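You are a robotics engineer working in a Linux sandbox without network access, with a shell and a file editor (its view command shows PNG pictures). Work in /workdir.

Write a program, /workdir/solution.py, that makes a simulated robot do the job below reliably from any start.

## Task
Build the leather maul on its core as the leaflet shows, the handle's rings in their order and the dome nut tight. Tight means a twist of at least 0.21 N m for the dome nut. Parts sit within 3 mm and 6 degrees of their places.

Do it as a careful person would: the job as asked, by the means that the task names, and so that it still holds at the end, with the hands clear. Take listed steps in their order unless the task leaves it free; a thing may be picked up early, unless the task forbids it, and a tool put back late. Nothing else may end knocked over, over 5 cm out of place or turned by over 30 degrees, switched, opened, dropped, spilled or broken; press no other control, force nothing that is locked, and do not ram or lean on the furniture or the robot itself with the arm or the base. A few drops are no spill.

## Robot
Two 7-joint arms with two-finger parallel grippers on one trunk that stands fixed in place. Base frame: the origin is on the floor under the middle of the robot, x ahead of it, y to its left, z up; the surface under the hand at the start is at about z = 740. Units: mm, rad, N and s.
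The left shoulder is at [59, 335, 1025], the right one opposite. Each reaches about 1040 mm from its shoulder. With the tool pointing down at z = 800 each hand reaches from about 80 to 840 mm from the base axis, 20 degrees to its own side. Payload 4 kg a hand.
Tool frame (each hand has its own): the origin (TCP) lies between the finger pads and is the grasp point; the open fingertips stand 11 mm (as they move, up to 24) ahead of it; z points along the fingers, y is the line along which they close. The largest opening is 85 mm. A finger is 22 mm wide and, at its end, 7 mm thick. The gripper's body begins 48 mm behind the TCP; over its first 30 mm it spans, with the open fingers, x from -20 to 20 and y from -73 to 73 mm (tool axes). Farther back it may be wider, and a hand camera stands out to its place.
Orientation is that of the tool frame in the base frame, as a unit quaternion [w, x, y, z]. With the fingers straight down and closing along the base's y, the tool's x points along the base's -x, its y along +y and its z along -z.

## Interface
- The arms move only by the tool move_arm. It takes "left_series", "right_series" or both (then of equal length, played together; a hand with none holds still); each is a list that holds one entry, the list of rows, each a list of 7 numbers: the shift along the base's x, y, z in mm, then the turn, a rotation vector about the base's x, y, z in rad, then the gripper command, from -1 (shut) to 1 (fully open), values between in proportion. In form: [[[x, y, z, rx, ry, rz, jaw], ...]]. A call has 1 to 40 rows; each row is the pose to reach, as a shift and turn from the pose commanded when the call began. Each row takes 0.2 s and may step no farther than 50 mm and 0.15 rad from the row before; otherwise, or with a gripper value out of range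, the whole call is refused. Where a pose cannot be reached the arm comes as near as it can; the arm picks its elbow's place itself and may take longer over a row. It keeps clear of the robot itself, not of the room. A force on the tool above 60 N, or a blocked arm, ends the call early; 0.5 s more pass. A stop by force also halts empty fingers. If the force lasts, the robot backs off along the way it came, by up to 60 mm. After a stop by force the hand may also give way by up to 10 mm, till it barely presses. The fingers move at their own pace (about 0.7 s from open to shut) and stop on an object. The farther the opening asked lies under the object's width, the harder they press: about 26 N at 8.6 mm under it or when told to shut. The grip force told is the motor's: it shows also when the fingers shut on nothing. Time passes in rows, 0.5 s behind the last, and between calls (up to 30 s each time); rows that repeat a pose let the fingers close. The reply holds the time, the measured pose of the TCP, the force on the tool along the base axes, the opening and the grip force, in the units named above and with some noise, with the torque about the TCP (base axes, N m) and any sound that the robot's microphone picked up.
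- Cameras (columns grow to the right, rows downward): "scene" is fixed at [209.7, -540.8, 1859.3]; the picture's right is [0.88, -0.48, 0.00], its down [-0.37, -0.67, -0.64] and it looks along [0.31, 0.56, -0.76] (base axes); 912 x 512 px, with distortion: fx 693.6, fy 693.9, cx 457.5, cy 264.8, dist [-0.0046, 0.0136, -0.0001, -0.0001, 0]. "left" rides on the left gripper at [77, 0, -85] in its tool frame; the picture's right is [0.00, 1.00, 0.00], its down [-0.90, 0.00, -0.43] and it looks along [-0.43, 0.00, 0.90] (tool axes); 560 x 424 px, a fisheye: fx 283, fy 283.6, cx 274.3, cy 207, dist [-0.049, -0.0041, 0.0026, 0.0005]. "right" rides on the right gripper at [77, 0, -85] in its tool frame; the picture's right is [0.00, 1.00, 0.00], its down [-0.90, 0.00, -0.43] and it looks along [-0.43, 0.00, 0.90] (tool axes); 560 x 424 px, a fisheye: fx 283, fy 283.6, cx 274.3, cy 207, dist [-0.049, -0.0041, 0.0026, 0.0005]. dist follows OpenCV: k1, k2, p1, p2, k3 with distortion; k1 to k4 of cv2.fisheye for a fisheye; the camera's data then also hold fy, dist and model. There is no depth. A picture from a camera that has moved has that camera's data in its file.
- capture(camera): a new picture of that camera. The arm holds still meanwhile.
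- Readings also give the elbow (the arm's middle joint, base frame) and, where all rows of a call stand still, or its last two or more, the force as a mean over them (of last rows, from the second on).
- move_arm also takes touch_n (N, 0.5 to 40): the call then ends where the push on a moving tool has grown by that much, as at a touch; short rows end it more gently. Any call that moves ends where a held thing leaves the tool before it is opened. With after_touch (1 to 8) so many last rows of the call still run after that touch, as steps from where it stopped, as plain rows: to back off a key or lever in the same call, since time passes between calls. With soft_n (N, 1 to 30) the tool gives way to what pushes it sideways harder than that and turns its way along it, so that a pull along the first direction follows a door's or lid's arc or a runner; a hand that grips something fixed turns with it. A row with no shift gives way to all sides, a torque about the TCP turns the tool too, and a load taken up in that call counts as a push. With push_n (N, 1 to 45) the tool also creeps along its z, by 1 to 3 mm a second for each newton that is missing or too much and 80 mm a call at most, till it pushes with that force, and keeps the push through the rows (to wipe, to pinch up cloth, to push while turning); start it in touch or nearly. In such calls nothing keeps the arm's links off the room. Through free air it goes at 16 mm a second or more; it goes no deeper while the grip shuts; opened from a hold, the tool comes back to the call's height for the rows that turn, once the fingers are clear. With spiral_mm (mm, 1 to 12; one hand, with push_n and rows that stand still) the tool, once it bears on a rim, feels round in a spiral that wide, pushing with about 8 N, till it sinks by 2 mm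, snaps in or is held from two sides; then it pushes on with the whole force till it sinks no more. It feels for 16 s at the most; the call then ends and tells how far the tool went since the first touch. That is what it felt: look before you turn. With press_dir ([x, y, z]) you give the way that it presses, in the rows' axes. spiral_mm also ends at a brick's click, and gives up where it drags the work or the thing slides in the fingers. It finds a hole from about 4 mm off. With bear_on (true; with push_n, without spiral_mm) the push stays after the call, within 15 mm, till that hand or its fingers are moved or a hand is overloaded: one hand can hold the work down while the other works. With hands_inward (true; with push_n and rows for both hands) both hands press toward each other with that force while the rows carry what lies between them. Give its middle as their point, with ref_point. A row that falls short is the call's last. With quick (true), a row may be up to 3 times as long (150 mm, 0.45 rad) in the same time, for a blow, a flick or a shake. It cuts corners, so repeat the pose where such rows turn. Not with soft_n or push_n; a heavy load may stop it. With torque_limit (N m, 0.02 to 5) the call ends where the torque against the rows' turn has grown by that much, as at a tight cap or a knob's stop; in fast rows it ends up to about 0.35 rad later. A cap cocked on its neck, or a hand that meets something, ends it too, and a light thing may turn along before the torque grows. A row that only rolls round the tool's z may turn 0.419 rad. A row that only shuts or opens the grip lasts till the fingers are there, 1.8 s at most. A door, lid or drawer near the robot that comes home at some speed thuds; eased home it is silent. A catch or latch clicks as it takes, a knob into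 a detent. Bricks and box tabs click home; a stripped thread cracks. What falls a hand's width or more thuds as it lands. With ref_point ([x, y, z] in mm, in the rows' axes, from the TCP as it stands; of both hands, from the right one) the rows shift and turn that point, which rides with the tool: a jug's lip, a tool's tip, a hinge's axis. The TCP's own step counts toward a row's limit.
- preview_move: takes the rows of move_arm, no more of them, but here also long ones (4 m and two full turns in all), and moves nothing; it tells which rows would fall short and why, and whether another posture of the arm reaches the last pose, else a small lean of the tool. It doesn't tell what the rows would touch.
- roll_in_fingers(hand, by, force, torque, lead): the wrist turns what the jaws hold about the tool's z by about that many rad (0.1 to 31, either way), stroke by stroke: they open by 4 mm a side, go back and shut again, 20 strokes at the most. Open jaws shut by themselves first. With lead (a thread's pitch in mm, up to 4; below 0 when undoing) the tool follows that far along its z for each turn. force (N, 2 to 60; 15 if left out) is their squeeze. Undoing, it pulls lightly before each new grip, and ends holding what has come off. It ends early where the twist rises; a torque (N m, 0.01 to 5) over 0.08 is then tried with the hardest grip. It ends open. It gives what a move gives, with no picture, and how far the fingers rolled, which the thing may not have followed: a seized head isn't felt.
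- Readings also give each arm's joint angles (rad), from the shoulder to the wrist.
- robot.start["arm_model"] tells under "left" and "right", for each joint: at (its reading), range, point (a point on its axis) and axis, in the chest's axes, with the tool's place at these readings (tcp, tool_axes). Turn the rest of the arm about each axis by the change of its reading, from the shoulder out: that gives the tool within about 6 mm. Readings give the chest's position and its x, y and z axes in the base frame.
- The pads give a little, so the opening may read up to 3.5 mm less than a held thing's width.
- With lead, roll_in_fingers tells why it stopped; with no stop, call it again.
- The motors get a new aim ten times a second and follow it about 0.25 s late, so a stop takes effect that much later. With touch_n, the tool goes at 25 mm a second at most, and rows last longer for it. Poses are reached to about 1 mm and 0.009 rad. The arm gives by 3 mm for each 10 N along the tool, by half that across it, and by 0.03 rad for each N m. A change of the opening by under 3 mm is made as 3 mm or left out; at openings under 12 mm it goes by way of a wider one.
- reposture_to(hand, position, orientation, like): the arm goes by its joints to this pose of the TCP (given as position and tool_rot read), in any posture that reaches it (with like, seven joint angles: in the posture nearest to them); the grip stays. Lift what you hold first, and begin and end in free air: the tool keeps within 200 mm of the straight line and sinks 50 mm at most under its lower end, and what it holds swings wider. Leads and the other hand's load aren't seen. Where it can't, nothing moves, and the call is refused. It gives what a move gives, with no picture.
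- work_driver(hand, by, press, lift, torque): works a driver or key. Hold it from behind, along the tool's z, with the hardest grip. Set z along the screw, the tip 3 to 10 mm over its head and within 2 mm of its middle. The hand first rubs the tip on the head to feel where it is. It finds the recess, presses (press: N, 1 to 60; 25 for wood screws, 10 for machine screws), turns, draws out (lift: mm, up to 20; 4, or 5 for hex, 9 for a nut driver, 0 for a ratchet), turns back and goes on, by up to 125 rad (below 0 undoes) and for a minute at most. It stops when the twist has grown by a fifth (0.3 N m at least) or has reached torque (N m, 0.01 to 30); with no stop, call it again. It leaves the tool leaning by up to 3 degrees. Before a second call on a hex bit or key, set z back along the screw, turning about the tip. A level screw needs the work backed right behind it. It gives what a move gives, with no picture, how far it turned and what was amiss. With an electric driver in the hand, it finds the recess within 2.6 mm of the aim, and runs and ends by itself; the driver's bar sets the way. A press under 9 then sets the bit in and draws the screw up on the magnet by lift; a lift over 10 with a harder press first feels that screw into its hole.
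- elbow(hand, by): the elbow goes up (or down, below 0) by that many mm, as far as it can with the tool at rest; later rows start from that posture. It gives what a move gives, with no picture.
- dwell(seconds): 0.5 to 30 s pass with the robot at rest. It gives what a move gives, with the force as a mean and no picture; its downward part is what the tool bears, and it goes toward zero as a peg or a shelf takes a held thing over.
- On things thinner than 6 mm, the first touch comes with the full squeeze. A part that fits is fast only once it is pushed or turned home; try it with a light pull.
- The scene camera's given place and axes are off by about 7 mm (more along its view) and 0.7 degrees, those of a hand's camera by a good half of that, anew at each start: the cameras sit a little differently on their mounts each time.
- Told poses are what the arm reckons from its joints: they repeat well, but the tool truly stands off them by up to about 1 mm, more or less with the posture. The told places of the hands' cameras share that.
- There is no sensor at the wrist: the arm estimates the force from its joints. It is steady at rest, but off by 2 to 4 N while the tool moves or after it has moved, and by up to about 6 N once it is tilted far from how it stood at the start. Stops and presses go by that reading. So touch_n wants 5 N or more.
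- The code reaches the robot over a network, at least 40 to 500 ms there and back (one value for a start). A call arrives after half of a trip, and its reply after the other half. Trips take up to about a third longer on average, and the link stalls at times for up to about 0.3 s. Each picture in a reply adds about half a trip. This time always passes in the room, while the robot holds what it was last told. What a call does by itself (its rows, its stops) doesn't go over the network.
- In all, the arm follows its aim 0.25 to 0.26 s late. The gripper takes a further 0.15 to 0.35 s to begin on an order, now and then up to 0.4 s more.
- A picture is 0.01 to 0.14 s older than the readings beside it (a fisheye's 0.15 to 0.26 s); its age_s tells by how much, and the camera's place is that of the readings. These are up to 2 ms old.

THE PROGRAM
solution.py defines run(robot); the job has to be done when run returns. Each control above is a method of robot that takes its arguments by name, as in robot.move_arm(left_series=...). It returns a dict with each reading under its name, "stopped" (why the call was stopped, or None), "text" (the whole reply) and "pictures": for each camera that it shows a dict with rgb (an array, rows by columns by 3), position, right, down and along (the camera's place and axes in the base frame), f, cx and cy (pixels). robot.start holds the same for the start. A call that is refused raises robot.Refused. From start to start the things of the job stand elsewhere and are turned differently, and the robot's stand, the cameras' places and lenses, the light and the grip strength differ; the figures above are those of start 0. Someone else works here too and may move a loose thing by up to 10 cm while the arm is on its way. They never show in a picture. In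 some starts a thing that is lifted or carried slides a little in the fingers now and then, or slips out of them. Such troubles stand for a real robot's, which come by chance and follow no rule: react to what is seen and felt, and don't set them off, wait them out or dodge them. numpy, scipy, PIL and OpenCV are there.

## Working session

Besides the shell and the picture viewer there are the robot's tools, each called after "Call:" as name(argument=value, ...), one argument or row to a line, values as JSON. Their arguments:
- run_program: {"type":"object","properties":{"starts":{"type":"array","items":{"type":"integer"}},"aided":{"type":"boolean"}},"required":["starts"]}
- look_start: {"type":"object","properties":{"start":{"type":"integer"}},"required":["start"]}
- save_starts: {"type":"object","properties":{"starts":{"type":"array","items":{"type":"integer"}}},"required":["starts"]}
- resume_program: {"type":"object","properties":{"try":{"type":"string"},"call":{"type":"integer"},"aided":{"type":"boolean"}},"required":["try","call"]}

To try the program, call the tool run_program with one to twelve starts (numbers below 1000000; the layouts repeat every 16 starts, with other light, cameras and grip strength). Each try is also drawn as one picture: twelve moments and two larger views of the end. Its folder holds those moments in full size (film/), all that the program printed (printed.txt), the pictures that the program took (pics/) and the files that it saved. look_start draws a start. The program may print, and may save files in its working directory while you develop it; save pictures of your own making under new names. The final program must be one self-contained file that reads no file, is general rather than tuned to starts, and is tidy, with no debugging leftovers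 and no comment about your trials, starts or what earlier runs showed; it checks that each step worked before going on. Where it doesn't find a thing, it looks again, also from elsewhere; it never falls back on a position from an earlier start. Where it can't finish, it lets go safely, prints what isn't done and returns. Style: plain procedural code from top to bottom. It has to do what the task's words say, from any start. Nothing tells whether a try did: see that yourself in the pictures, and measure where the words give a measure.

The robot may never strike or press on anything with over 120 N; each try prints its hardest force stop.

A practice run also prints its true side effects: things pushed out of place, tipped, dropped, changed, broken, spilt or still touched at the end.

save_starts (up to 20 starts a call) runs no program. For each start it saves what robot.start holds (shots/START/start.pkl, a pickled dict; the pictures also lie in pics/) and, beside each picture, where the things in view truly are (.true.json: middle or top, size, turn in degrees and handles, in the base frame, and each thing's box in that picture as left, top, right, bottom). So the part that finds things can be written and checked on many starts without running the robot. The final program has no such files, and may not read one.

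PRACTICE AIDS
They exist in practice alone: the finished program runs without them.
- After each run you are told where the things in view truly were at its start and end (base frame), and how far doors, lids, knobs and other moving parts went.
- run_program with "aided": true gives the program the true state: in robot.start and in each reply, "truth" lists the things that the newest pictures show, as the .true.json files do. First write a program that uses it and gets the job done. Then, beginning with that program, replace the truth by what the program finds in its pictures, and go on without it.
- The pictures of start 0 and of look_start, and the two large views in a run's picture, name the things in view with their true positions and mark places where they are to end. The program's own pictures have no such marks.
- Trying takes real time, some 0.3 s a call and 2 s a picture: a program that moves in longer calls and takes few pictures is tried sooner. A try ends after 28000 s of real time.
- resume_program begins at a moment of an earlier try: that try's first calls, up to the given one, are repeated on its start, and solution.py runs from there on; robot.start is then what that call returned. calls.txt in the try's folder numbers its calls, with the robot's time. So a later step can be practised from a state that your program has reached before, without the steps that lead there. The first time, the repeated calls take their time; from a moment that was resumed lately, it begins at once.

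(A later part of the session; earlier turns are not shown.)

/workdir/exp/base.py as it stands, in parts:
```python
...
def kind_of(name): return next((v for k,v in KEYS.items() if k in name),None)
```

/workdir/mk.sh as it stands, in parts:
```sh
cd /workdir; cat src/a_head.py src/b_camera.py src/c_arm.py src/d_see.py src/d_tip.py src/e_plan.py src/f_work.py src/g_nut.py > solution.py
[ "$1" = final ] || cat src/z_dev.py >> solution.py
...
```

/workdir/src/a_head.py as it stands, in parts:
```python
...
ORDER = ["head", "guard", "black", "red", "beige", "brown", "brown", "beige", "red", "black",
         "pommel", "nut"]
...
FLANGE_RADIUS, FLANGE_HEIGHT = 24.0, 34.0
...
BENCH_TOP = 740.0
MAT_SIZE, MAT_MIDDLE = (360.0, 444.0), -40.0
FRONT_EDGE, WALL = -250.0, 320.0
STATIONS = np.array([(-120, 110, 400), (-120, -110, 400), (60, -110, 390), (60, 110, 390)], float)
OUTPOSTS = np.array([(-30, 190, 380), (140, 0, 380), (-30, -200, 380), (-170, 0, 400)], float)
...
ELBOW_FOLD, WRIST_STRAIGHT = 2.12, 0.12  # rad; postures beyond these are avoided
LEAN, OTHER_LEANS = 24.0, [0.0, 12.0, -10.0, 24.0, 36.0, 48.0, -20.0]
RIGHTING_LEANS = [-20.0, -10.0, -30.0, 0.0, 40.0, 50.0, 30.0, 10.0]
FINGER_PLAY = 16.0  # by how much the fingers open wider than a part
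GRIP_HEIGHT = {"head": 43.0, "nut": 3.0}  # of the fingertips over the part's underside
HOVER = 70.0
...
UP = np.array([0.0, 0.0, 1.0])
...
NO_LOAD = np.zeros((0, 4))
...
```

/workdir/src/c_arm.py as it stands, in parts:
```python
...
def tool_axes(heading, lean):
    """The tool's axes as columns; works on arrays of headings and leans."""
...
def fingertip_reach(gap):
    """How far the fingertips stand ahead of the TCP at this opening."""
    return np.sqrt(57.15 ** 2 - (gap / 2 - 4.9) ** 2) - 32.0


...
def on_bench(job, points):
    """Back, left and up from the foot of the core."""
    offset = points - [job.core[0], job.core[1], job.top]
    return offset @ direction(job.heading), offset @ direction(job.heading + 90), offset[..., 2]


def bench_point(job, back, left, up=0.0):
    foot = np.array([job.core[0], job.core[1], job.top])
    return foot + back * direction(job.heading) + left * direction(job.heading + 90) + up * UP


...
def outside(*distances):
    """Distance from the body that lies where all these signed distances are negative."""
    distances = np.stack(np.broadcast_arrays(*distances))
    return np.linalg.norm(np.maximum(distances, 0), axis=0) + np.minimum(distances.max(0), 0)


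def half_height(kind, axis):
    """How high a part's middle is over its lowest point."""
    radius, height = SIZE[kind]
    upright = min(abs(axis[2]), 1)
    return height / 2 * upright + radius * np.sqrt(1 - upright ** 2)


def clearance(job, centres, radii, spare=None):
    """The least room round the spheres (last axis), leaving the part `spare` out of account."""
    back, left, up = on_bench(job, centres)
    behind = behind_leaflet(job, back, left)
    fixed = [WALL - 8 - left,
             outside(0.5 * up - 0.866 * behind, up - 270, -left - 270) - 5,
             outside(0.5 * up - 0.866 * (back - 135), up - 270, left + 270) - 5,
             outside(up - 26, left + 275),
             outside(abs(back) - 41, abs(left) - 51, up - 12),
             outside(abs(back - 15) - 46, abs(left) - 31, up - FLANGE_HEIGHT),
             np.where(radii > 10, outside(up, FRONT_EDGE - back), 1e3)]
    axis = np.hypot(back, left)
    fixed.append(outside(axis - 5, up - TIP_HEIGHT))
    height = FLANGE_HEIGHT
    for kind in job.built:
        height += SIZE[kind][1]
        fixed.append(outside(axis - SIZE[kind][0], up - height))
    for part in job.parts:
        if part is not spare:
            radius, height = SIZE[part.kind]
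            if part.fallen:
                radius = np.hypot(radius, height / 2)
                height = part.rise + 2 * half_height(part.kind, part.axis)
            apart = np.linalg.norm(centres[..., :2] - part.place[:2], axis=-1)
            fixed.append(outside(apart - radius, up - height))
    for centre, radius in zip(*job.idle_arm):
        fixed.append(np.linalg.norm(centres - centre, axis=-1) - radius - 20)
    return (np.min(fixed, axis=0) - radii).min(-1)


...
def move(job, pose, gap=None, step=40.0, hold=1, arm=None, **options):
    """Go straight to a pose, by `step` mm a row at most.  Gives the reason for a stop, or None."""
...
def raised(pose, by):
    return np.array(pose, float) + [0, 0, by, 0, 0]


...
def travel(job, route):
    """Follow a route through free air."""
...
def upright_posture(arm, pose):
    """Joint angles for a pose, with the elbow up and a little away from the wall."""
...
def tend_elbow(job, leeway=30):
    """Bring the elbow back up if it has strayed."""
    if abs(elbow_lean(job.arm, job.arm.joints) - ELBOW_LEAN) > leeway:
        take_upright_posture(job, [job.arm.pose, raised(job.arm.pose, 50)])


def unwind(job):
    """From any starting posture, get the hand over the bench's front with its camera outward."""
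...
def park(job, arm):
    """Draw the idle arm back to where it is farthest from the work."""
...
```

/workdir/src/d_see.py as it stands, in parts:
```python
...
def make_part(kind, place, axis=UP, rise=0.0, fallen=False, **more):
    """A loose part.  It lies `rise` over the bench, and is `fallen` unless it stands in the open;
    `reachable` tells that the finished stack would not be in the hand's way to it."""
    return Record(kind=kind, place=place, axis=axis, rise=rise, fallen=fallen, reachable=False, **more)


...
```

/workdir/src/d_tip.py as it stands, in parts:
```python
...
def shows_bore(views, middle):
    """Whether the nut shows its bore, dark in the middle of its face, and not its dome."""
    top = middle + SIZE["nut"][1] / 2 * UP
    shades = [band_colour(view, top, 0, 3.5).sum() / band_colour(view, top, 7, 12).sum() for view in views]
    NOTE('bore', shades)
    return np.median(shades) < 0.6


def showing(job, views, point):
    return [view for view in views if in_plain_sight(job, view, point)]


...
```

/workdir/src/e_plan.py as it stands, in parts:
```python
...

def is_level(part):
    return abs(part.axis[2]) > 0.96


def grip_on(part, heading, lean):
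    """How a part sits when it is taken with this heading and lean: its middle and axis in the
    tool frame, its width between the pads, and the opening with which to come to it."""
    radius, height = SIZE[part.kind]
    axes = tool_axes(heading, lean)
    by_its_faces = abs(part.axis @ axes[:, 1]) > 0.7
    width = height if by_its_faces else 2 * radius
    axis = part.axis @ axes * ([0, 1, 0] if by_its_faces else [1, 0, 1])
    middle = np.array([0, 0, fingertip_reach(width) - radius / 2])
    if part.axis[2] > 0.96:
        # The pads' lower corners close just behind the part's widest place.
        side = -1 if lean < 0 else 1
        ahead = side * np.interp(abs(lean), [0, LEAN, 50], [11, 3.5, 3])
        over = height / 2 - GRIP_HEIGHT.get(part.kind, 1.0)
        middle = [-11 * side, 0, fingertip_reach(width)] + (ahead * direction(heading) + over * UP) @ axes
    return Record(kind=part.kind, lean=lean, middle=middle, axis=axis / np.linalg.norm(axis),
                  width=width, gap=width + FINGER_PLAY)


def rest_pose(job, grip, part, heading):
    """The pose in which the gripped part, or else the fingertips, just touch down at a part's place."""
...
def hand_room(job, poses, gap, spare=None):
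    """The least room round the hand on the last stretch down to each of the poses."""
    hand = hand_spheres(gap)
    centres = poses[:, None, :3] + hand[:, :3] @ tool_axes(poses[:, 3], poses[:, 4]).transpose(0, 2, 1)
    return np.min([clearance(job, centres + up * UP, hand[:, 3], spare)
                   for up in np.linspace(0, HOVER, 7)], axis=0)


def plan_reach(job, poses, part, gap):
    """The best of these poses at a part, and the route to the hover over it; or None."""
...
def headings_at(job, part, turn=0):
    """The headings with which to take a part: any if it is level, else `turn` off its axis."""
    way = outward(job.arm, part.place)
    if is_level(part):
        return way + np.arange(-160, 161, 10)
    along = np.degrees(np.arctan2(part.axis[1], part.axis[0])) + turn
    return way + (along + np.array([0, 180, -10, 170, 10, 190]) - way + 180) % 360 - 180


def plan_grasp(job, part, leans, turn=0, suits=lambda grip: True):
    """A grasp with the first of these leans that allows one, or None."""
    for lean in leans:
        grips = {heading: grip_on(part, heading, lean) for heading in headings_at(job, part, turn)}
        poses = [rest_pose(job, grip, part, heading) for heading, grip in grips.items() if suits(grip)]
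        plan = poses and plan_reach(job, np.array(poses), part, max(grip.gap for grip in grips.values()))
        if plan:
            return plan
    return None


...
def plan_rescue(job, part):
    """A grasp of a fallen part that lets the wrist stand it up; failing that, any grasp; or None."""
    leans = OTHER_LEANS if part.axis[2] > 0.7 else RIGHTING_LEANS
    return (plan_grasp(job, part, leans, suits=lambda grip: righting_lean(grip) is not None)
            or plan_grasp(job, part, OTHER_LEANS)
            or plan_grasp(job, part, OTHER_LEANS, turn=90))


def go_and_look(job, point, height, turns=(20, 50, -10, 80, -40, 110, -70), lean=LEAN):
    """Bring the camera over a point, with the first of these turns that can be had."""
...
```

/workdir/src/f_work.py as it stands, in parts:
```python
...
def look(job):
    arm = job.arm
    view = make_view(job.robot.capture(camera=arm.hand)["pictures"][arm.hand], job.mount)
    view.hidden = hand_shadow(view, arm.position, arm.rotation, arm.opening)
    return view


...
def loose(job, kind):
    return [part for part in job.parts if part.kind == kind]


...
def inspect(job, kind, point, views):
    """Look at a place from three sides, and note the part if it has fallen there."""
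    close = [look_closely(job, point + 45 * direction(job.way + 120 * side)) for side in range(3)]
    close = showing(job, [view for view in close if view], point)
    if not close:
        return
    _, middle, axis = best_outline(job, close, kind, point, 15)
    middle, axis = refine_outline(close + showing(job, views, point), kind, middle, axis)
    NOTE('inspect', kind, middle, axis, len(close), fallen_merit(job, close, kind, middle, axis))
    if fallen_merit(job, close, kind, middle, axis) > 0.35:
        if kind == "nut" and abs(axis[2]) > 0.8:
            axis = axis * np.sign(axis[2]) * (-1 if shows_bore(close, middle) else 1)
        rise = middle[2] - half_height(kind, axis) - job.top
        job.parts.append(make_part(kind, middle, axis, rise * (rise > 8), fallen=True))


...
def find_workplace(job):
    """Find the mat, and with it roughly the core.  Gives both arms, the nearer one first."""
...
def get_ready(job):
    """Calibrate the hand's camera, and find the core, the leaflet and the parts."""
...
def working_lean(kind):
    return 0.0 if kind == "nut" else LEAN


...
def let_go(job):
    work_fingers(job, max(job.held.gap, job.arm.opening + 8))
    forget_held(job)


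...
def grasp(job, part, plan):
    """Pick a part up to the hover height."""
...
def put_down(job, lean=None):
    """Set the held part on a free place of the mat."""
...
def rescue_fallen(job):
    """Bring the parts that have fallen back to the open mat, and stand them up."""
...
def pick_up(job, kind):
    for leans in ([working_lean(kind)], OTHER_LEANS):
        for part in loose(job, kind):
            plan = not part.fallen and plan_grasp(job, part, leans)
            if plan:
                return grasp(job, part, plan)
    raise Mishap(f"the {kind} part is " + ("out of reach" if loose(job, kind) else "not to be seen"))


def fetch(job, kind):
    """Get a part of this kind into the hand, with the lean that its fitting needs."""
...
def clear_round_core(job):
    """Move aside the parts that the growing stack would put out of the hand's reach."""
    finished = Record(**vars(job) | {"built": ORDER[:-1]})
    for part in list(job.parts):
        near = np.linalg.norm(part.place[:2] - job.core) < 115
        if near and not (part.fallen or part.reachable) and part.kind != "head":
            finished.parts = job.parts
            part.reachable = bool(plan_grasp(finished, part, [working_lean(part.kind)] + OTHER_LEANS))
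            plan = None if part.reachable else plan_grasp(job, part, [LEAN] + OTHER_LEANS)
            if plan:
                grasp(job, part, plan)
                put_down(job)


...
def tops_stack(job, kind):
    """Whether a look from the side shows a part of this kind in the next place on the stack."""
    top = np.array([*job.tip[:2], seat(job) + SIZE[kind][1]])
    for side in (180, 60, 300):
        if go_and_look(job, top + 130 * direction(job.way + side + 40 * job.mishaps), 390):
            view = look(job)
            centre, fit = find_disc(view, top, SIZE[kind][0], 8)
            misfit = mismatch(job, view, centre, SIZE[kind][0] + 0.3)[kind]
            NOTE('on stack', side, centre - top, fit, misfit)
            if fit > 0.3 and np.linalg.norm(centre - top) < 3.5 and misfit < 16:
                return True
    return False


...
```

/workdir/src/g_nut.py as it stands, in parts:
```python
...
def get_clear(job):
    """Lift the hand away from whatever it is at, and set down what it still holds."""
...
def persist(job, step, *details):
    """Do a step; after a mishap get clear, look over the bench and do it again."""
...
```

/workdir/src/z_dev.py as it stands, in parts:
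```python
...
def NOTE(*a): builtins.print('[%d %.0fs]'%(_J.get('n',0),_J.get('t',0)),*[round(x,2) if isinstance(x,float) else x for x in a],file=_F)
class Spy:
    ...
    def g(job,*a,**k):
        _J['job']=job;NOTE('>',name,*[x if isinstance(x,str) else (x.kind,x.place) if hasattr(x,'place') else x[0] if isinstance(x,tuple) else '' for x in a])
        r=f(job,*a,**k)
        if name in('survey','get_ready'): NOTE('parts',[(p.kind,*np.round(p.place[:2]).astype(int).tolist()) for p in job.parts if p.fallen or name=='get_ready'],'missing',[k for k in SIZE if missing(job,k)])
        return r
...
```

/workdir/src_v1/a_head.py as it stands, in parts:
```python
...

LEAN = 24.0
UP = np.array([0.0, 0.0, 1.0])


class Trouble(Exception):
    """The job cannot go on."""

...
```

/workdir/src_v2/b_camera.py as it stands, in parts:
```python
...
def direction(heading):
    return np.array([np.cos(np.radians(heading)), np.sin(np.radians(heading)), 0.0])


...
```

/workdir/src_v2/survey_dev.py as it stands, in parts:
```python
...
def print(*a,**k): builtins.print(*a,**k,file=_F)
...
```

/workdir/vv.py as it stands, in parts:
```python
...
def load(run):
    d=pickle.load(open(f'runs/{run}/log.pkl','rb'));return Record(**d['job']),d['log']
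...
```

View /workdir/v/a.png

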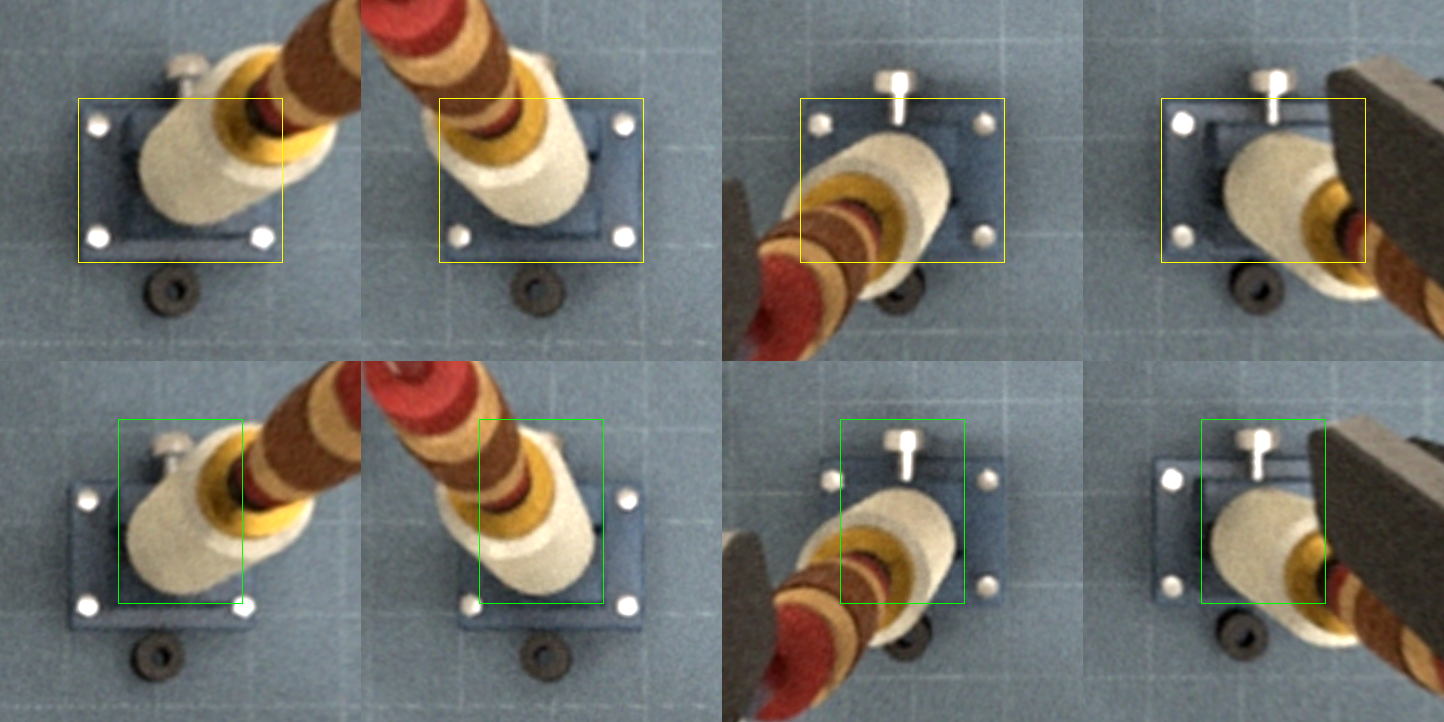

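```bash
cd /workdir && python - <<'E'
def sub(path, *pairs):
    s=open(path).read()
    for a,b in pairs:
        assert s.count(a)==1,(path,a,s.count(a))
        s=s.replace(a,b)
    open(path,'w').write(s)
sub('src/c_arm.py',('fixed = [WALL - 8 - left,','fixed = [WALL - np.where(radii < 60, 8, 28) - left,'),
('''             outside(abs(back) - 41, abs(left) - 51, up - 12),
             outside(abs(back - 15) - 46, abs(left) - 31, up - FLANGE_HEIGHT),
''','''             outside(abs(back) - 40, abs(left) - 50, up - 12),
             outside(abs(back) - 31, abs(left) - 31, up - FLANGE_HEIGHT),
             outside(abs(back - 45) - 16, abs(left) - 13, up - FLANGE_HEIGHT),
'''))
sub('src/e_plan.py',('def grip_on(part, heading, lean):','def grip_on(part, heading, lean, shy=0):'),
('ahead = side * np.interp(abs(lean), [0, LEAN, 50], [11, 3.5, 3])','ahead = side * (np.interp(abs(lean), [0, LEAN, 50], [11, 3.5, 3]) + shy)'),
('def plan_grasp(job, part, leans, turn=0,','def plan_grasp(job, part, leans, shy=0, turn=0,'),
('grip_on(part, heading, lean) for heading','grip_on(part, heading, lean, shy) for heading'))
E
cat > q6.py <<'E'
from vv import *
import time
from multiprocessing import Pool
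def one(run):
    job,L=load(run);job.built=ORDER[:9];a=job.arm;a.load=NO_LOAD;a.gap=85
    a.pose=np.array([*bench_point(job,-130,0,280),job.way,LEAN]);a.joints=upright_posture(a,a.pose);out=[run+' core %s'%job.core]
    for b,l in ((-53,0),(-53,30),(-53,-35),(0,63),(25,63),(-25,63),(0,-63),(25,-63),(-25,-63),(53,28),(53,-28),(74,0),(-62,0),(0,72),(0,-72),(-72,0)):
        p=make_part('black',bench_point(job,b,l));job.parts=[p];ok=[]
        for lean,shy in [(x,0) for x in (24,0,12,36,48,-10,-20,-30)]+[(0,8),(12,11),(-10,10),(-15,11),(-20,12),(24,12),(30,10)]:
            poses=np.array([rest_pose(job,grip_on(p,h,lean,shy),p,h) for h in headings_at(job,p)])
            if hand_room(job,poses,42,p).max()>2: ok.append('%d/%d%s'%(lean,shy,'' if plan_grasp(job,p,[lean],shy) else 'x'))
        out.append('  %d,%d %s'%(b,l,' '.join(ok)))
    return '\n'.join(out)
if __name__=='__main__':
    with Pool(2) as p: print('\n'.join(p.map(one,['022_start18','022_start21'])))
E
OMP_NUM_THREADS=1 python q6.py
```

```text
022_start18 core [587.3 221.8]
  -53,0 48/0x -15/11 -20/12x 30/10x
  -53,30 48/0x -10/10 -15/11 -20/12x 24/12x 30/10x
  -53,-35 36/0x 48/0x -10/0x -20/0 -30/0x -10/10 -15/11 -20/12 24/12x 30/10
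  0,63 -10/10 -15/11 -20/12 24/12 30/10x
  25,63 36/0x 48/0x -10/0x -30/0 -10/10 -15/11 -20/12 24/12 30/10
  -25,63 36/0x 48/0x -10/0x -30/0 -10/10 -15/11 -20/12 24/12 30/10
  0,-63 48/0 -10/10 -15/11 -20/12 24/12 30/10
  25,-63 36/0 48/0 -10/0x -20/0 -30/0 -10/10 -15/11 -20/12 24/12 30/10
  -25,-63 36/0 48/0 -10/0 -30/0 -10/10 -15/11 -20/12 24/12 30/10
  53,28 
  53,-28 
  74,0 24/0x 36/0x 48/0x -10/0 -20/0 -30/0x 12/11 -10/10 -15/11 -20/12 24/12x 30/10x
  -62,0 36/0x 48/0x -20/0x -30/0x -10/10 -15/11 -20/12 24/12 30/10
  0,72 36/0x 48/0x -10/0 -20/0 -30/0x -10/10 -15/11 -20/12 24/12 30/10
  0,-72 36/0 48/0 -10/0 -20/0 -30/0 12/11 -10/10 -15/11 -20/12 24/12 30/10
  -72,0 24/0 0/0 36/0 48/0 -10/0 -20/0 -30/0 12/11 -10/10 -15/11 -20/12 24/12 30/10
022_start21 core [635.4 168.9]
  -53,0 48/0x -15/11 -20/12 30/10x
  -53,30 36/0x 48/0x -10/10 -15/11 -20/12 24/12x 30/10x
  -53,-35 36/0x 48/0 -10/0x -30/0x -10/10 -15/11 -20/12 24/12 30/10
  0,63 -10/10 -15/11 -20/12 24/12 30/10x
  25,63 36/0x 48/0x -10/0 -30/0 -10/10 -15/11 -20/12 24/12 30/10
  -25,63 36/0x 48/0x -10/0 -20/0 -30/0 -10/10 -15/11 -20/12 24/12 30/10
  0,-63 48/0 -10/10 -15/11 -20/12 24/12 30/10
  25,-63 36/0x 48/0 -10/0 -30/0x -10/10 -15/11 -20/12 24/12 30/10
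  -25,-63 36/0 48/0 -10/0x -20/0 -30/0 -10/10 -15/11 -20/12 24/12 30/10
  53,28 
  53,-28 
  74,0 24/0x 36/0x 48/0x -10/0x -20/0x -30/0x 12/11x -10/10x -15/11x -20/12x 24/12x 30/10x
  -62,0 36/0x 48/0 -20/0 -30/0x -10/10 -15/11 -20/12 24/12 30/10
  0,72 36/0x 48/0x -10/0 -20/0 -30/0x 12/11 -10/10 -15/11 -20/12 24/12 30/10
  0,-72 36/0 48/0 -10/0 -20/0 -30/0 12/11 -10/10 -15/11 -20/12 24/12 30/10
  -72,0 24/0 0/0 36/0 48/0 -10/0 -20/0 -30/0 12/11 -10/10 -15/11 -20/12 24/12 30/10
```

```bash
cd /workdir && python - <<'E'
def sub(path, *pairs):
    s=open(path).read()
    for a,b in pairs:
        assert s.count(a)==1,(path,a,s.count(a))
        s=s.replace(a,b)
    open(path,'w').write(s)
sub('src/a_head.py',('''LEAN, OTHER_LEANS = 24.0, [0.0, 12.0, -10.0, 24.0, 36.0, 48.0, -20.0]
RIGHTING_LEANS = [-20.0, -10.0, -30.0, 0.0, 40.0, 50.0, 30.0, 10.0]
''','''LEAN = 24
RIGHTING_LEANS = [-20, -10, -30, 0, 40, 50, 30, 10]
# For each lean of a grasp, the best first: how far the part's middle lies ahead of the pads' lowest
# corners.  The last two grasps keep the pads back from something that the part lies against.
GRASPS = {0: 11.0, 12: 7.0, -10: -8.0, LEAN: 3.5, 36: 3.3, 48: 3.0, -20: -5.0, -15: -17.0, 30: 13.5}
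'''))
sub('src/e_plan.py',('def grip_on(part, heading, lean, shy=0):','def grip_on(part, heading, lean):'),
('''    if part.axis[2] > 0.96:
        # The pads' lower corners close just behind the part's widest place.
        side = -1 if lean < 0 else 1
        ahead = side * (np.interp(abs(lean), [0, LEAN, 50], [11, 3.5, 3]) + shy)
        over = height / 2 - GRIP_HEIGHT.get(part.kind, 1.0)
        middle = [-11 * side, 0, fingertip_reach(width)] + (ahead * direction(heading) + over * UP) @ axes
''','''    if is_face_up(part):
        corner = [11 if lean < 0 else -11, 0, fingertip_reach(width)]
        over = half_height(part.kind, part.axis) - GRIP_HEIGHT.get(part.kind, 1.0)
        middle = corner + (GRASPS[lean] * direction(heading) + over * UP) @ axes
'''),
('''def is_level(part):
    return abs(part.axis[2]) > 0.96
''','''def is_face_up(part):
    return part.axis[2] > 0.75
'''),('    if is_level(part):\n','    if abs(part.axis[2]) > 0.96:\n'),
('def plan_grasp(job, part, leans, shy=0, turn=0,','def plan_grasp(job, part, leans, turn=0,'),
('grip_on(part, heading, lean, shy) for heading','grip_on(part, heading, lean) for heading'),
('''    leans = OTHER_LEANS if part.axis[2] > 0.7 else RIGHTING_LEANS''','''    leans = GRASPS if is_face_up(part) else RIGHTING_LEANS'''),
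('''            or plan_grasp(job, part, OTHER_LEANS)
            or plan_grasp(job, part, OTHER_LEANS, turn=90))''','''            or plan_grasp(job, part, GRASPS) or plan_grasp(job, part, GRASPS, turn=90))'''))
sub('src/f_work.py',('for leans in ([working_lean(kind)], OTHER_LEANS):','for leans in ([working_lean(kind)], GRASPS):'),
('[working_lean(part.kind)] + OTHER_LEANS','GRASPS'),('[LEAN] + OTHER_LEANS','[LEAN, *GRASPS]'),('return 0.0 if kind == "nut"','return 0 if kind == "nut"'),
('''    for side in (180, 60, 300):
        if go_and_look(job, top + 130 * direction(job.way + side + 40 * job.mishaps), 390):''','''    for side in np.array([180, 120, 240]) + 15 * np.sin(job.mishaps):
        if go_and_look(job, top + 130 * direction(job.way + side), 390):'''))
sub('src/c_arm.py',('''             outside(up - 26, left + 275),
''',''),('''    axis = np.hypot(back, left)
    fixed.append(outside(axis - 5''','''    if spare is None or on_bench(job, spare.place)[1] > NEIGHBOUR + 30:
        fixed.append(outside(up - 26, left - NEIGHBOUR))
    axis = np.hypot(back, left)
    fixed.append(outside(axis - 5'''),('up - 270, -left - 270) - 5','up - 270, NEIGHBOUR - left) - 5'),('up - 270, left + 270) - 5','up - 270, left - NEIGHBOUR) - 5'))
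sub('src/a_head.py',('FRONT_EDGE, WALL = -250.0, 320.0','FRONT_EDGE, WALL = -250.0, 320.0\nNEIGHBOUR = -272.0  # beyond this lie the things and the leaflet of another job'))
sub('src/d_tip.py',('''    return -found.fun''','''    return -found.fun''') if False else ('def showing(','def showing('))
sub('src/f_work.py',('''        if kind == "nut" and abs(axis[2]) > 0.8:
            axis = axis * np.sign(axis[2]) * (-1 if shows_bore(close, middle) else 1)
''','''        if kind != "nut" or abs(axis[2]) > 0.8:  # here the outline does not tell top from bottom
            axis = axis * np.sign(axis[2]) * (-1 if kind == "nut" and shows_bore(close, middle) else 1)
'''))
E
cat > exp/e8.py <<'E'
_survey=survey
def survey(job):
    n=len(LOG);_survey(job);T={}
    for e in LOG[n:]:
        for t in e['truth'] or []:
            if kind_of(t['name']): T[(t['name'],*np.round(np.array(t['centre'])/8))]=t
    for t in T.values():
        b=np.array(on_bench(job,np.array(t['centre'])));k=kind_of(t['name'])
        if np.hypot(*b[:2])>8 and (3<t['tilt']<177 or k=='nut' or t['foot_top_z'][0]>742 or np.hypot(*b[:2])<80 or b[1]<-260 or b[0]>170): NOTE('TRUE',k,b,'tilt',t['tilt'],'yaw',t['yaw'])
def set_at(job,back,left,rise,lean=None,headings=None):
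    p=make_part(job.held.kind,bench_point(job,back,left),rise=rise);g=Record(**vars(job.held)|{'lean':job.held.lean if lean is None else lean})
    plan=plan_reach(job,np.array([rest_pose(job,g,p,h) for h in headings_at(job,p)]),p,g.gap)
    if not plan: NOTE('cannot set at',back,left);put_down(job);return
    pose,route=plan;travel(job,route);move(job,pose,step=5,touch_n=7);let_go(job);move(job,raised(pose,HOVER),step=15);job.parts.append(p);tend_elbow(job);NOTE('SET',p.kind,back,left,rise)
def take(job,kind,leans,n=0):
    for p in loose(job,kind)[n:]:
        plan=plan_grasp(job,p,leans)
        if plan: grasp(job,p,plan);return True
def flip_nut(job):
    take(job,'nut',[-20]);put_down(job,58);p=job.parts[-1];p.axis=direction(job.arm.pose[3]+180)*np.sign(-1);p.fallen=True
    job.parts.pop();inspect(job,'nut',p.place+14*UP,[]);p=loose(job,'nut')[0]
    for lean in (-20,-10,-30):
        plan=plan_grasp(job,p,[lean],suits=lambda g:tool_axes(0,55)[2]@g.axis<-0.8)
        if plan: grasp(job,p,plan);put_down(job,57);return
def _run(robot):
    job = Record(robot=robot, arm=None, idle_arm=([], []), mount=np.zeros(6), top=BENCH_TOP,leaflet=(170.0, 0.0), tip=None, parts=[], built=[], held=None, led_down=False,mishaps=0)
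    job.arm, idle = find_workplace(job);park(job, idle);unwind(job);get_ready(job)
    rng=np.random.default_rng(int(job.mat_colour.sum()*100))
    persist(job,fit_part,'head')
    def tryit(f):
        try: f()
        except Mishap as m: NOTE('SETUP MISHAP',m);get_clear(job)
    tryit(lambda:flip_nut(job))
    tryit(lambda:take(job,'black',[-15]) and set_at(job,-55,rng.uniform(-15,15),0))
    tryit(lambda:take(job,'red',[-15]) and set_at(job,rng.uniform(-15,15),rng.choice([-1,1])*56,14))
    tryit(lambda:take(job,'guard',[24]) and set_at(job,rng.uniform(-120,60),-330,8))
    tryit(lambda:take(job,'beige',[24]) and set_at(job,job.leaflet[0]-12,0,20))
    survey(job)
    try:
        for kind in ORDER[1:5]: persist(job,fit_part,kind);tend_elbow(job)
        persist(job,lambda job:(rescue_fallen(job),fetch(job,'nut')))
        look(job);NOTE('FINAL',[t for t in LOG[-1]['truth'] if 'dome' in t['name']])
    except Trouble as t: NOTE('TROUBLE',t)
E
sh exp.sh e8; python chk.py
```

```text
undefined set()
unused {'show', 'revive', '_'}
```

Call:
run_program(
  starts=[19,22,24,26],
  aided=true,
)

```text
start 19: the program crashed; ended at 160 s after 76 calls; force stops 0; side effects: none; picture: runs/023_start19/film.png
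truly, at the start (base frame, mm): nylon maul head middle [515.0, 231.0, 772.0], turned 27.0 degrees; brass guard middle [674.0, 262.0, 744.0], turned -113.0 degrees; black leather ring middle [649.0, 140.0, 746.0], turned 130.0 degrees; red leather ring middle [493.0, 304.0, 746.0], turned -107.0 degrees; beige leather ring middle [750.0, 216.0, 746.0], turned -121.0 degrees; brown leather ring middle [600.0, 212.0, 746.0], turned 32.0 degrees; brown leather ring middle [750.0, 352.0, 746.0], turned 165.0 degrees; beige leather ring middle [482.0, 509.0, 746.0], turned 151.0 degrees; red leather ring middle [400.0, 562.0, 746.0], turned 158.0 degrees; black leather ring middle [432.0, 248.0, 746.0], turned 74.0 degrees; steel pommel middle [448.0, 420.0, 746.0], turned 66.0 degrees; dome nut middle [407.0, 108.0, 751.0], turned -129.0 degrees; brass k type middle [438.0, 30.0, 751.0], turned -90.0 degrees; brass r type middle [518.0, 30.0, 751.0], turned -90.0 degrees; brass i type middle [438.0, -25.0, 751.0], turned -90.0 degrees; brass w type middle [598.0, 30.0, 751.0], turned -90.0 degrees
truly, at the end (base frame, mm): nylon maul head middle [588.0, 320.0, 806.0], turned -4.0 degrees; brass guard middle [674.0, 262.0, 744.0], turned -113.0 degrees; black leather ring middle [649.0, 140.0, 746.0], turned 130.0 degrees; red leather ring middle [493.0, 304.0, 746.0], turned -107.0 degrees; beige leather ring middle [750.0, 216.0, 746.0], turned -121.0 degrees; brown leather ring middle [600.0, 212.0, 746.0], turned 32.0 degrees; brown leather ring middle [750.0, 352.0, 746.0], turned 165.0 degrees; beige leather ring middle [482.0, 509.0, 746.0], turned 151.0 degrees; red leather ring middle [400.0, 562.0, 746.0], turned 158.0 degrees; black leather ring middle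 [432.0, 248.0, 746.0], turned 74.0 degrees; steel pommel middle [448.0, 420.0, 746.0], turned 66.0 degrees; dome nut middle [523.0, 186.0, 755.0], turned -172.0 degrees; brass r type middle [518.0, 30.0, 751.0], turned -90.0 degrees; brass k type middle [438.0, 30.0, 751.0], turned -90.0 degrees; brass w type middle [598.0, 30.0, 751.0], turned -90.0 degrees; brass i type middle [438.0, -25.0, 751.0], turned -90.0 degrees
Traceback (most recent call last):
  File "solution.py", line 1584, in run
    try: _run(Spy(robot))
         ~~~~^^^^^^^^^^^^
  File "solution.py", line 1633, in _run
    tryit(lambda:flip_nut(job))
    ~~~~~^^^^^^^^^^^^^^^^^^^^^^
  File "solution.py", line 1631, in tryit
    try: f()
         ~^^
  File "solution.py", line 1633, in <lambda>
    tryit(lambda:flip_nut(job))
                 ~~~~~~~~^^^^^
  File "solution.py", line 1621, in flip_nut
    job.parts.pop();inspect(job,'nut',p.place+14*UP,[]);p=loose(job,'nut')[0]
                                                          ~~~~~~~~~~~~~~~~^^^
IndexError: list index out of range

start 22: the program ran to its end; ended at 3373 s after 1320 calls; force stops 0; side effects: maul nut is still touched; picture: runs/023_start22/film.png
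truly, at the start (base frame, mm): nylon maul head middle [517.0, 292.0, 772.0], turned 152.0 degrees; brass guard middle [761.0, 340.0, 744.0], turned 180.0 degrees; black leather ring middle [738.0, 174.0, 746.0], turned 27.0 degrees; red leather ring middle [544.0, 223.0, 746.0], turned -10.0 degrees; beige leather ring middle [584.0, 64.0, 746.0], turned -143.0 degrees; brown leather ring middle [630.0, 339.0, 746.0], turned 128.0 degrees; brown leather ring middle [489.0, 84.0, 746.0], turned -138.0 degrees; beige leather ring middle [542.0, 152.0, 746.0], turned 86.0 degrees; red leather ring middle [452.0, 159.0, 746.0], turned 91.0 degrees; black leather ring middle [425.0, 262.0, 746.0], turned 110.0 degrees; steel pommel middle [742.0, -2.0, 746.0], turned 128.0 degrees; dome nut middle [781.0, 229.0, 751.0], turned 140.0 degrees; brass k type middle [488.0, -120.0, 751.0], turned -90.0 degrees; brass i type middle [488.0, -175.0, 751.0], turned -90.0 degrees; brass r type middle [568.0, -120.0, 751.0], turned -90.0 degrees
truly, at the end (base frame, mm): nylon maul head middle [638.0, 170.0, 806.0], turned 79.0 degrees; brass guard middle [638.0, 170.0, 842.0], turned -147.0 degrees; black leather ring middle [638.0, 169.0, 852.0], turned 64.0 degrees; red leather ring middle [644.0, 106.0, 750.0], turned 167.0 degrees; beige leather ring middle [638.0, 170.0, 876.0], turned -101.0 degrees; brown leather ring middle [489.0, 84.0, 746.0], turned -138.0 degrees; beige leather ring middle [862.0, 171.0, 746.0], turned 33.0 degrees; red leather ring middle [638.0, 170.0, 864.0], turned 22.0 degrees; black leather ring middle [425.0, 262.0, 746.0], turned 110.0 degrees; steel pommel middle [742.0, -2.0, 746.0], turned 128.0 degrees; dome nut middle [488.0, -14.0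, 821.0], turned -83.0 degrees; brass k type middle [489.0, -122.0, 751.0], turned -88.0 degrees; brass r type middle [568.0, -120.0, 751.0], turned -90.0 degrees; brass i type middle [488.0, -175.0, 751.0], turned -90.0 degrees; brass w type middle [648.0, -120.0, 751.0], turned -90.0 degrees; end stop middle [488.0, -268.0, 747.0], turned -90.0 degrees

start 24: the program ran to its end; ended at 3283 s after 1258 calls; force stops 0; side effects: none; picture: runs/023_start24/film.png
truly, at the start (base frame, mm): nylon maul head middle [526.0, 51.0, 772.0], turned 54.0 degrees; brass guard middle [507.0, 239.0, 744.0], turned -157.0 degrees; black leather ring middle [569.0, -72.0, 746.0], turned 102.0 degrees; red leather ring middle [541.0, 147.0, 746.0], turned 122.0 degrees; beige leather ring middle [611.0, 59.0, 746.0], turned -31.0 degrees; brown leather ring middle [637.0, 261.0, 746.0], turned -167.0 degrees; brown leather ring middle [715.0, 358.0, 746.0], turned 138.0 degrees; beige leather ring middle [499.0, 375.0, 746.0], turned 110.0 degrees; red leather ring middle [508.0, 301.0, 746.0], turned -115.0 degrees; black leather ring middle [734.0, 197.0, 746.0], turned 55.0 degrees; steel pommel middle [449.0, -8.0, 746.0], turned -93.0 degrees; dome nut middle [686.0, 3.0, 751.0], turned -60.0 degrees; brass k type middle [488.0, -120.0, 751.0], turned -90.0 degrees; brass i type middle [488.0, -175.0, 751.0], turned -90.0 degrees; brass r type middle [568.0, -120.0, 751.0], turned -90.0 degrees; end stop middle [488.0, -268.0, 747.0], turned -90.0 degrees
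truly, at the end (base frame, mm): nylon maul head middle [638.0, 170.0, 806.0], turned 49.0 degrees; brass guard middle [638.0, 170.0, 842.0], turned 141.0 degrees; black leather ring middle [569.0, -72.0, 746.0], turned 102.0 degrees; red leather ring middle [647.0, 103.0, 746.0], turned 131.0 degrees; beige leather ring middle [637.0, 170.0, 876.0], turned -27.0 degrees; brown leather ring middle [637.0, 261.0, 746.0], turned -167.0 degrees; brown leather ring middle [715.0, 358.0, 746.0], turned 138.0 degrees; beige leather ring middle [499.0, 375.0, 746.0], turned 110.0 degrees; red leather ring middle [637.0, 170.0, 864.0], turned 164.0 degrees; black leather ring middle [638.0, 169.0, 852.0], turned -130.0 degrees; steel pommel middle [449.0, -8.0, 746.0], turned -93.0 degrees; dome nut middle [549.0, 47.0, 751.0], turned 88.0 degrees; brass k type middle [488.0, -120.0, 751.0], turned -90.0 degrees; brass r type middle [568.0, -120.0, 751.0], turned -90.0 degrees; brass w type middle [648.0, -120.0, 751.0], turned -90.0 degrees; brass i type middle [488.0, -175.0, 751.0], turned -90.0 degrees

start 26: the program ran to its end; ended at 1643 s after 710 calls; force stops 0; side effects: none; picture: runs/023_start26/film.png
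truly, at the start (base frame, mm): nylon maul head middle [413.0, 367.0, 772.0], turned 28.0 degrees; brass guard middle [654.0, 172.0, 744.0], turned -166.0 degrees; black leather ring middle [342.0, 313.0, 746.0], turned -54.0 degrees; red leather ring middle [367.0, 468.0, 746.0], turned -85.0 degrees; beige leather ring middle [611.0, 428.0, 746.0], turned 8.0 degrees; brown leather ring middle [372.0, 568.0, 746.0], turned -33.0 degrees; brown leather ring middle [396.0, 119.0, 746.0], turned -127.0 degrees; beige leather ring middle [339.0, 391.0, 746.0], turned 163.0 degrees; red leather ring middle [664.0, 229.0, 746.0], turned 85.0 degrees; black leather ring middle [445.0, 225.0, 746.0], turned -19.0 degrees; steel pommel middle [675.0, 355.0, 746.0], turned 83.0 degrees; dome nut middle [328.0, 213.0, 751.0], turned -39.0 degrees; brass k type middle [388.0, 30.0, 751.0], turned -90.0 degrees; brass i type middle [388.0, -25.0, 751.0], turned -90.0 degrees; brass r type middle [468.0, 30.0, 751.0], turned -90.0 degrees; brass w type middle [548.0, 30.0, 751.0], turned -90.0 degrees
truly, at the end (base frame, mm): 
truly, parts that move: order box right front ear turns from 90 (shut) to 0 (open) degrees: -0 at the start, -0 to -0 on the way, -0 at the end
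```

```bash
cd /workdir; cat > dg.sh <<'E'
# usage: dg.sh run [lines]
grep -h "DROPPED\|MISHAP\|inspect\|TRUE\|bore\|END\|nut on\|REFUSED\|SET\|cannot\|FINAL\|TROUBLE\|> grasp\|> put" runs/$1/dbg.txt | sed 's/np.float32//g; s/array//g' | cut -c1-125 | awk '{k=$0; sub(/^\[[0-9]+ [0-9]+s\] /,"",k); if(!(k in seen)){seen[k]=1; print}}' | head -${2:-50}
E
grep -h "inspect" runs/023_start19/dbg.txt; for s in 22 26; do echo == $s; sh dg.sh 023_start$s 62; done
```

```text
[76 160s] inspect nut [523.32 144.66 754.1 ] [ 0.98  0.01 -0.18] 3 -0.8
== 22
[34 72s] > grasp ('head', ([516.23, 290.81, 803.  ])) [516.07 288.94 805.39  85.09  24.  ]
[51 122s] > grasp ('nut', ([781.33, 228.47, 754.  ])) [779.75 231.01 768.64 121.99 -20.  ]
[54 127s] bore [(1.8803334)]
[59 141s] > put_down 
[74 170s] inspect nut [514.01 -12.93 755.08] [-0.97 -0.24  0.04] 3 0.8
[74 170s] > grasp ('nut', ([514.01, -12.93, 755.08])) [519.84 -12.55 769.98   3.78 -20.  ]
[84 195s] > grasp ('black', ([736.68, 172.75, 751.  ])) [737.37 185.47 766.59  86.92 -15.  ]
[91 211s] cannot set at -55 -5.68
[91 211s] > put_down
[97 224s] > grasp ('red', ([544.22, 221.86, 751.  ])) [549.09 233.56 766.36  67.41 -15.  ]
[115 268s] SET red 7.75 -56 14
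[115 268s] > grasp ('guard', ([760.33, 339.29, 747.  ])) [757.77 338.31 765.34  20.76  24.  ]
[130 303s] SET guard -28.53 -330 8
[130 303s] > grasp ('beige', ([541.37, 151.16, 751.  ])) [538.88 149.09 766.46  39.61  24.  ]
[142 330s] SET beige 236.03 0 20
[166 395s] inspect guard [ 609.98 -162.9   748.86] [-0.   -0.23  0.97] 3 0.87
[172 432s] inspect nut [514.59 -13.44 752.05] [-0.06 -0.06 -1.  ] 3 0.5
[172 432s] bore [(0.76048714), (0.7556768), (0.71959746)]
[172 432s] TRUE guard [ -27.64 -329.53    5.  ] tilt 0 yaw 139.0
[172 432s] TRUE red [  6.36 -62.53  11.  ] tilt 17 yaw 167.0
[172 432s] TRUE beige [224.36   2.47   7.  ] tilt 0 yaw 33.0
[172 432s] TRUE nut [-122.64 -180.53   12.  ] tilt 180 yaw 179.0
[172 432s] > grasp ('guard', ([ 609.98, -162.9 ,  748.86])) [ 609.06 -162.53  764.63  -21.88   12.  ]
[178 446s] MISHAP the arm did not get through (stopped in row 5 (left hand): the held thing left the tool; the commanded pose
[184 461s] MISHAP the guard part has slipped
[204 497s] > grasp ('guard', ([641.88, -35.67, 747.  ])) [640.2  -33.51 765.34 -52.15  24.  ]
[223 550s] > grasp ('black', ([725.81, 259.69, 751.  ])) [722.72 261.2  766.93 -26.03  24.  ]
[243 600s] > grasp ('red', ([452.78, 157.63, 751.  ])) [ 454.64  160.42  766.71 -123.7    24.  ]
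[251 618s] MISHAP the arm did not get through (stopped in row 8 (left hand): the held thing left the tool; the commanded pose
[275 685s] inspect nut [514.65 -13.41 751.58] [-0.05 -0.06 -1.  ] 3 0.51
[275 685s] bore [(0.7815456), (0.75557977), (0.74563724)]
[275 685s] > grasp ('nut', ([514.65, -13.41, 751.58])) [514.65 -13.41 765.54 -27.07   0.  ]
[309 770s] inspect nut [517.23 -12.41 752.67] [-0.07 -0.06 -1.  ] 3 0.5
[309 770s] bore [(0.7587395), (0.75278574), (0.7535451)]
[309 770s] TRUE nut [-119.64 -179.53   12.  ] tilt 180 yaw 179.0
[309 770s] > grasp ('nut', ([517.23, -12.41, 752.67])) [517.23 -12.41 765.54 -26.84   0.  ]
[342 856s] inspect nut [517.2  -12.36 752.91] [-0.03 -0.06 -1.  ] 3 0.61
[342 856s] bore [(0.74155706), (0.73992133), (0.71581143)]
[342 856s] TRUE nut [-119.64 -179.53   12.  ] tilt 180 yaw 178.0
[342 856s] > grasp ('nut', ([517.2 , -12.36, 752.91])) [517.2  -12.36 765.46 -26.84   0.  ]
[374 940s] inspect nut [517.28 -12.17 752.07] [-0.05 -0.04 -1.  ] 3 0.44
[374 940s] bore [(0.78209305), (0.7037581), (0.7631691)]
[374 940s] > grasp ('nut', ([517.28, -12.17, 752.07])) [517.28 -12.17 765.82 -26.82   0.  ]
[379 952s] MISHAP the fingers missed the nut part
[404 1018s] inspect nut [466.64 -80.38 751.18] [-0.03 -0.01 -1.  ] 3 0.39
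[404 1018s] bore [(0.680679), (0.66104), (0.68265015)]
[404 1018s] TRUE nut [-170.64 -247.53   12.  ] tilt 180 yaw 178.0
[404 1018s] > grasp ('nut', ([466.64, -80.38, 751.18])) [466.64 -80.38 766.34  24.73   0.  ]
[409 1030s] MISHAP the nut part has slipped
[436 1106s] inspect nut [467.71 -79.41 751.7 ] [ 0.03  0.06 -1.  ] 3 0.35
[436 1106s] TRUE nut [-169.64 -247.53   12.  ] tilt 180 yaw -176.0
[436 1106s] > grasp ('red', ([523.71, 168.94, 751.  ])) [521.59 166.34 766.71  50.84  24.  ]
[454 1158s] > grasp ('beige', ([583.38,  62.1 , 751.  ])) [580.8   64.05 766.46 -37.11  24.  ]
[470 1193s] MISHAP the nut part is not to be seen
[499 1265s] inspect nut [467.87 -79.26 751.39] [ 0.03  0.04 -1.  ] 3 0.4
[499 1265s] bore [(0.64804065), (0.66122836), (0.68692297)]
[499 1265s] > grasp ('nut', ([467.87, -79.26, 751.39])) [467.87 -79.26 765.87 -55.11   0.  ]
[533 1355s] inspect nut [487.21 -12.35 752.67] [ 0.   -0.02 -1.  ] 3 0.55
[533 1355s] bore [(0.7702589), (0.6646455), (0.7375765)]
[533 1355s] TRUE nut [-150.64 -179.53   12.  ] tilt 180 yaw -170.0
[533 1355s] > grasp ('nut', ([487.21, -12.35, 752.67])) [487.21 -12.35 766.28 -48.72   0.  ]
[568 1445s] inspect nut [486.16 -12.07 752.46] [ 0.    0.02 -1.  ] 3 0.51
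== 26
[31 63s] > grasp ('head', ([413.53, 366.68, 802.58])) [415.08 365.63 804.97 145.94  24.  ]
[51 113s] > grasp ('nut', ([329.28, 213.33, 753.58])) [332.26 213.16 768.21  -3.4  -20.  ]
[53 117s] bore [(1.9677039)]
[60 133s] > put_down 
[75 162s] inspect nut [555.16 150.32 755.42] [ 0.35  0.94 -0.01] 3 0.67
[75 162s] > grasp ('nut', ([555.16, 150.32, 755.42])) [ 554.11  144.57  769.26 -100.36  -20.  ]
[85 187s] > grasp ('black', ([448.01, 225.73, 750.58])) [460.7  226.84 766.16   4.98 -15.  ]
[94 210s] cannot set at -55 -12.75
[94 210s] > put_down
[101 230s] > grasp ('red', ([665.43, 230.25, 750.58])) [671.64 241.3  765.93  60.66 -15.  ]
[115 266s] SET red 1.34 -56 14
[115 266s] > grasp ('guard', ([656.47, 172.7 , 746.58])) [653.74 172.45 764.91   5.24  24.  ]
[126 292s] SET guard -55.6 -330 8
[126 292s] > grasp ('beige', ([612.44, 428.28, 750.58])) [609.63 429.9  766.03 -29.9   24.  ]
[138 318s] SET beige 211.79 0 20
[161 377s] inspect guard [484.17 -10.49 746.74] [ 0.01 -0.2   0.98] 3 0.88
[167 411s] inspect nut [573.26 143.46 752.7 ] [ 0.08 -0.01 -1.  ] 3 0.64
[167 411s] bore [(0.8234381), (0.86625177), (0.4258432)]
[167 411s] TRUE guard [ -57.69 -330.14    5.42] tilt 0 yaw -167.0
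[167 411s] TRUE beige [195.31  -0.14   7.42] tilt 0 yaw 37.0
[167 411s] TRUE red [  1.31 -63.14  11.42] tilt 18 yaw -71.0
[167 411s] TRUE nut [  31.31 -177.14   12.42] tilt 180 yaw 176.0
[167 411s] > grasp ('guard', ([484.17, -10.49, 746.74])) [484.17 -10.49 762.41 -18.74   0.  ]
[206 503s] inspect nut [572.79 142.71 753.17] [-0.   -0.13 -0.99] 3 0.57
[206 503s] bore [(0.7148123), (0.8665715), (0.39381158)]
[206 503s] > grasp ('nut', ([572.79, 142.71, 753.17])) [572.79 142.71 764.24  -0.05   0.  ]
[241 590s] inspect nut [570.56 139.02 753.02] [ 0.09 -0.06 -0.99] 3 0.62
[241 590s] bore [(0.7211367), (0.8254495), (0.3947115)]
[241 590s] TRUE nut [  28.31 -181.14   12.42] tilt 180 yaw 175.0
[241 590s] > grasp ('nut', ([570.56, 139.02, 753.02])) [570.56 139.02 765.71  -0.5    0.  ]
[279 684s] inspect nut [568.05 139.36 753.67] [ 0.08 -0.06 -1.  ] 3 0.63
[279 684s] bore [(0.7474054), (0.8605244), (0.5274335)]
[279 684s] TRUE nut [  26.31 -180.14   12.42] tilt 180 yaw 175.0
[279 684s] > grasp ('nut', ([568.05, 139.36, 753.67])) [568.05 139.36 765.68  -0.56   0.  ]
[314 773s] inspect nut [569.11 139.61 753.35] [ 0.01 -0.07 -1.  ] 3 0.63
[314 773s] bore [(0.7815803), (0.8583504), (0.51883096)]
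[314 773s] TRUE nut [  27.31 -180.14   12.42] tilt 180 yaw 175.0
[314 773s] > grasp ('guard', ([630.29, 229.73, 746.58])) [627.59 229.25 764.91  10.04  24.  ]
[333 814s] > grasp ('nut', ([569.11, 139.61, 753.35])) [569.11 139.61 765.13  -0.49   0.  ]
[362 862s] > grasp ('black', ([543.2 , 498.35, 750.58])) [542.55 494.96 766.5   79.22  24.  ]
[380 902s] > grasp ('red', ([368.9 , 467.48, 750.58])) [372.24 467.71 766.29 184.01  24.  ]
[397 942s] > grasp ('beige', ([737.26, 321.03, 750.58])) [734.08 321.63 766.03 -10.75  24.  ]
[417 984s] > grasp ('nut', ([603.06, 168.52, 753.58])) [603.06 168.52 765.92   3.45   0.  ]
[420 987s] bore [(0.3323271)]
[420 987s] MISHAP the nut lies on its dome
[441 1021s] > grasp ('nut', ([603.13, 169.4 , 753.58])) [603.13 169.4  765.92  53.54   0.  ]
[443 1027s] bore [(0.22127974)]
[464 1067s] > grasp ('nut', ([604.56, 168.66, 753.58])) [604.56 168.66 765.92 -36.49   0.  ]
[466 1074s] bore [(0.32367814)]
[479 1100s] > grasp ('nut', ([603.8 , 168.09, 753.58])) [603.8  168.09 765.92  -6.57   0.  ]
[482 1105s] bore [(0.33618492)]
[496 1132s] > grasp ('nut', ([603.58, 166.76, 753.58])) [603.58 166.76 765.92  53.3    0.  ]
[499 1138s] bore [(0.12512271)]
[523 1174s] > grasp ('nut', ([603.93, 168.78, 753.58])) [603.93 168.78 765.92 -26.5    0.  ]
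[525 1181s] bore [(0.381619)]
[552 1256s] inspect nut [599.88 168.73 751.93] [-0.03 -0.09 -1.  ] 3 0.68
[552 1256s] bore [(0.80649704), (0.89257044), (0.3400709)]
[552 1256s] > grasp ('nut', ([599.88, 168.73, 751.93])) [599.88 168.73 764.78 -26.62   0.  ]
[588 1347s] inspect nut [600.35 170.04 751.28] [-0.   -0.04 -1.  ] 3 0.65
[588 1347s] bore [(0.7788374), (0.89015174), (0.23366977)]
[588 1347s] > grasp ('nut', ([600.35, 170.04, 751.28])) [600.35 170.04 765.57 -26.48   0.  ]
[625 1438s] inspect nut [600.62 171.25 751.46] [-0.   -0.03 -1.  ] 3 0.69
```

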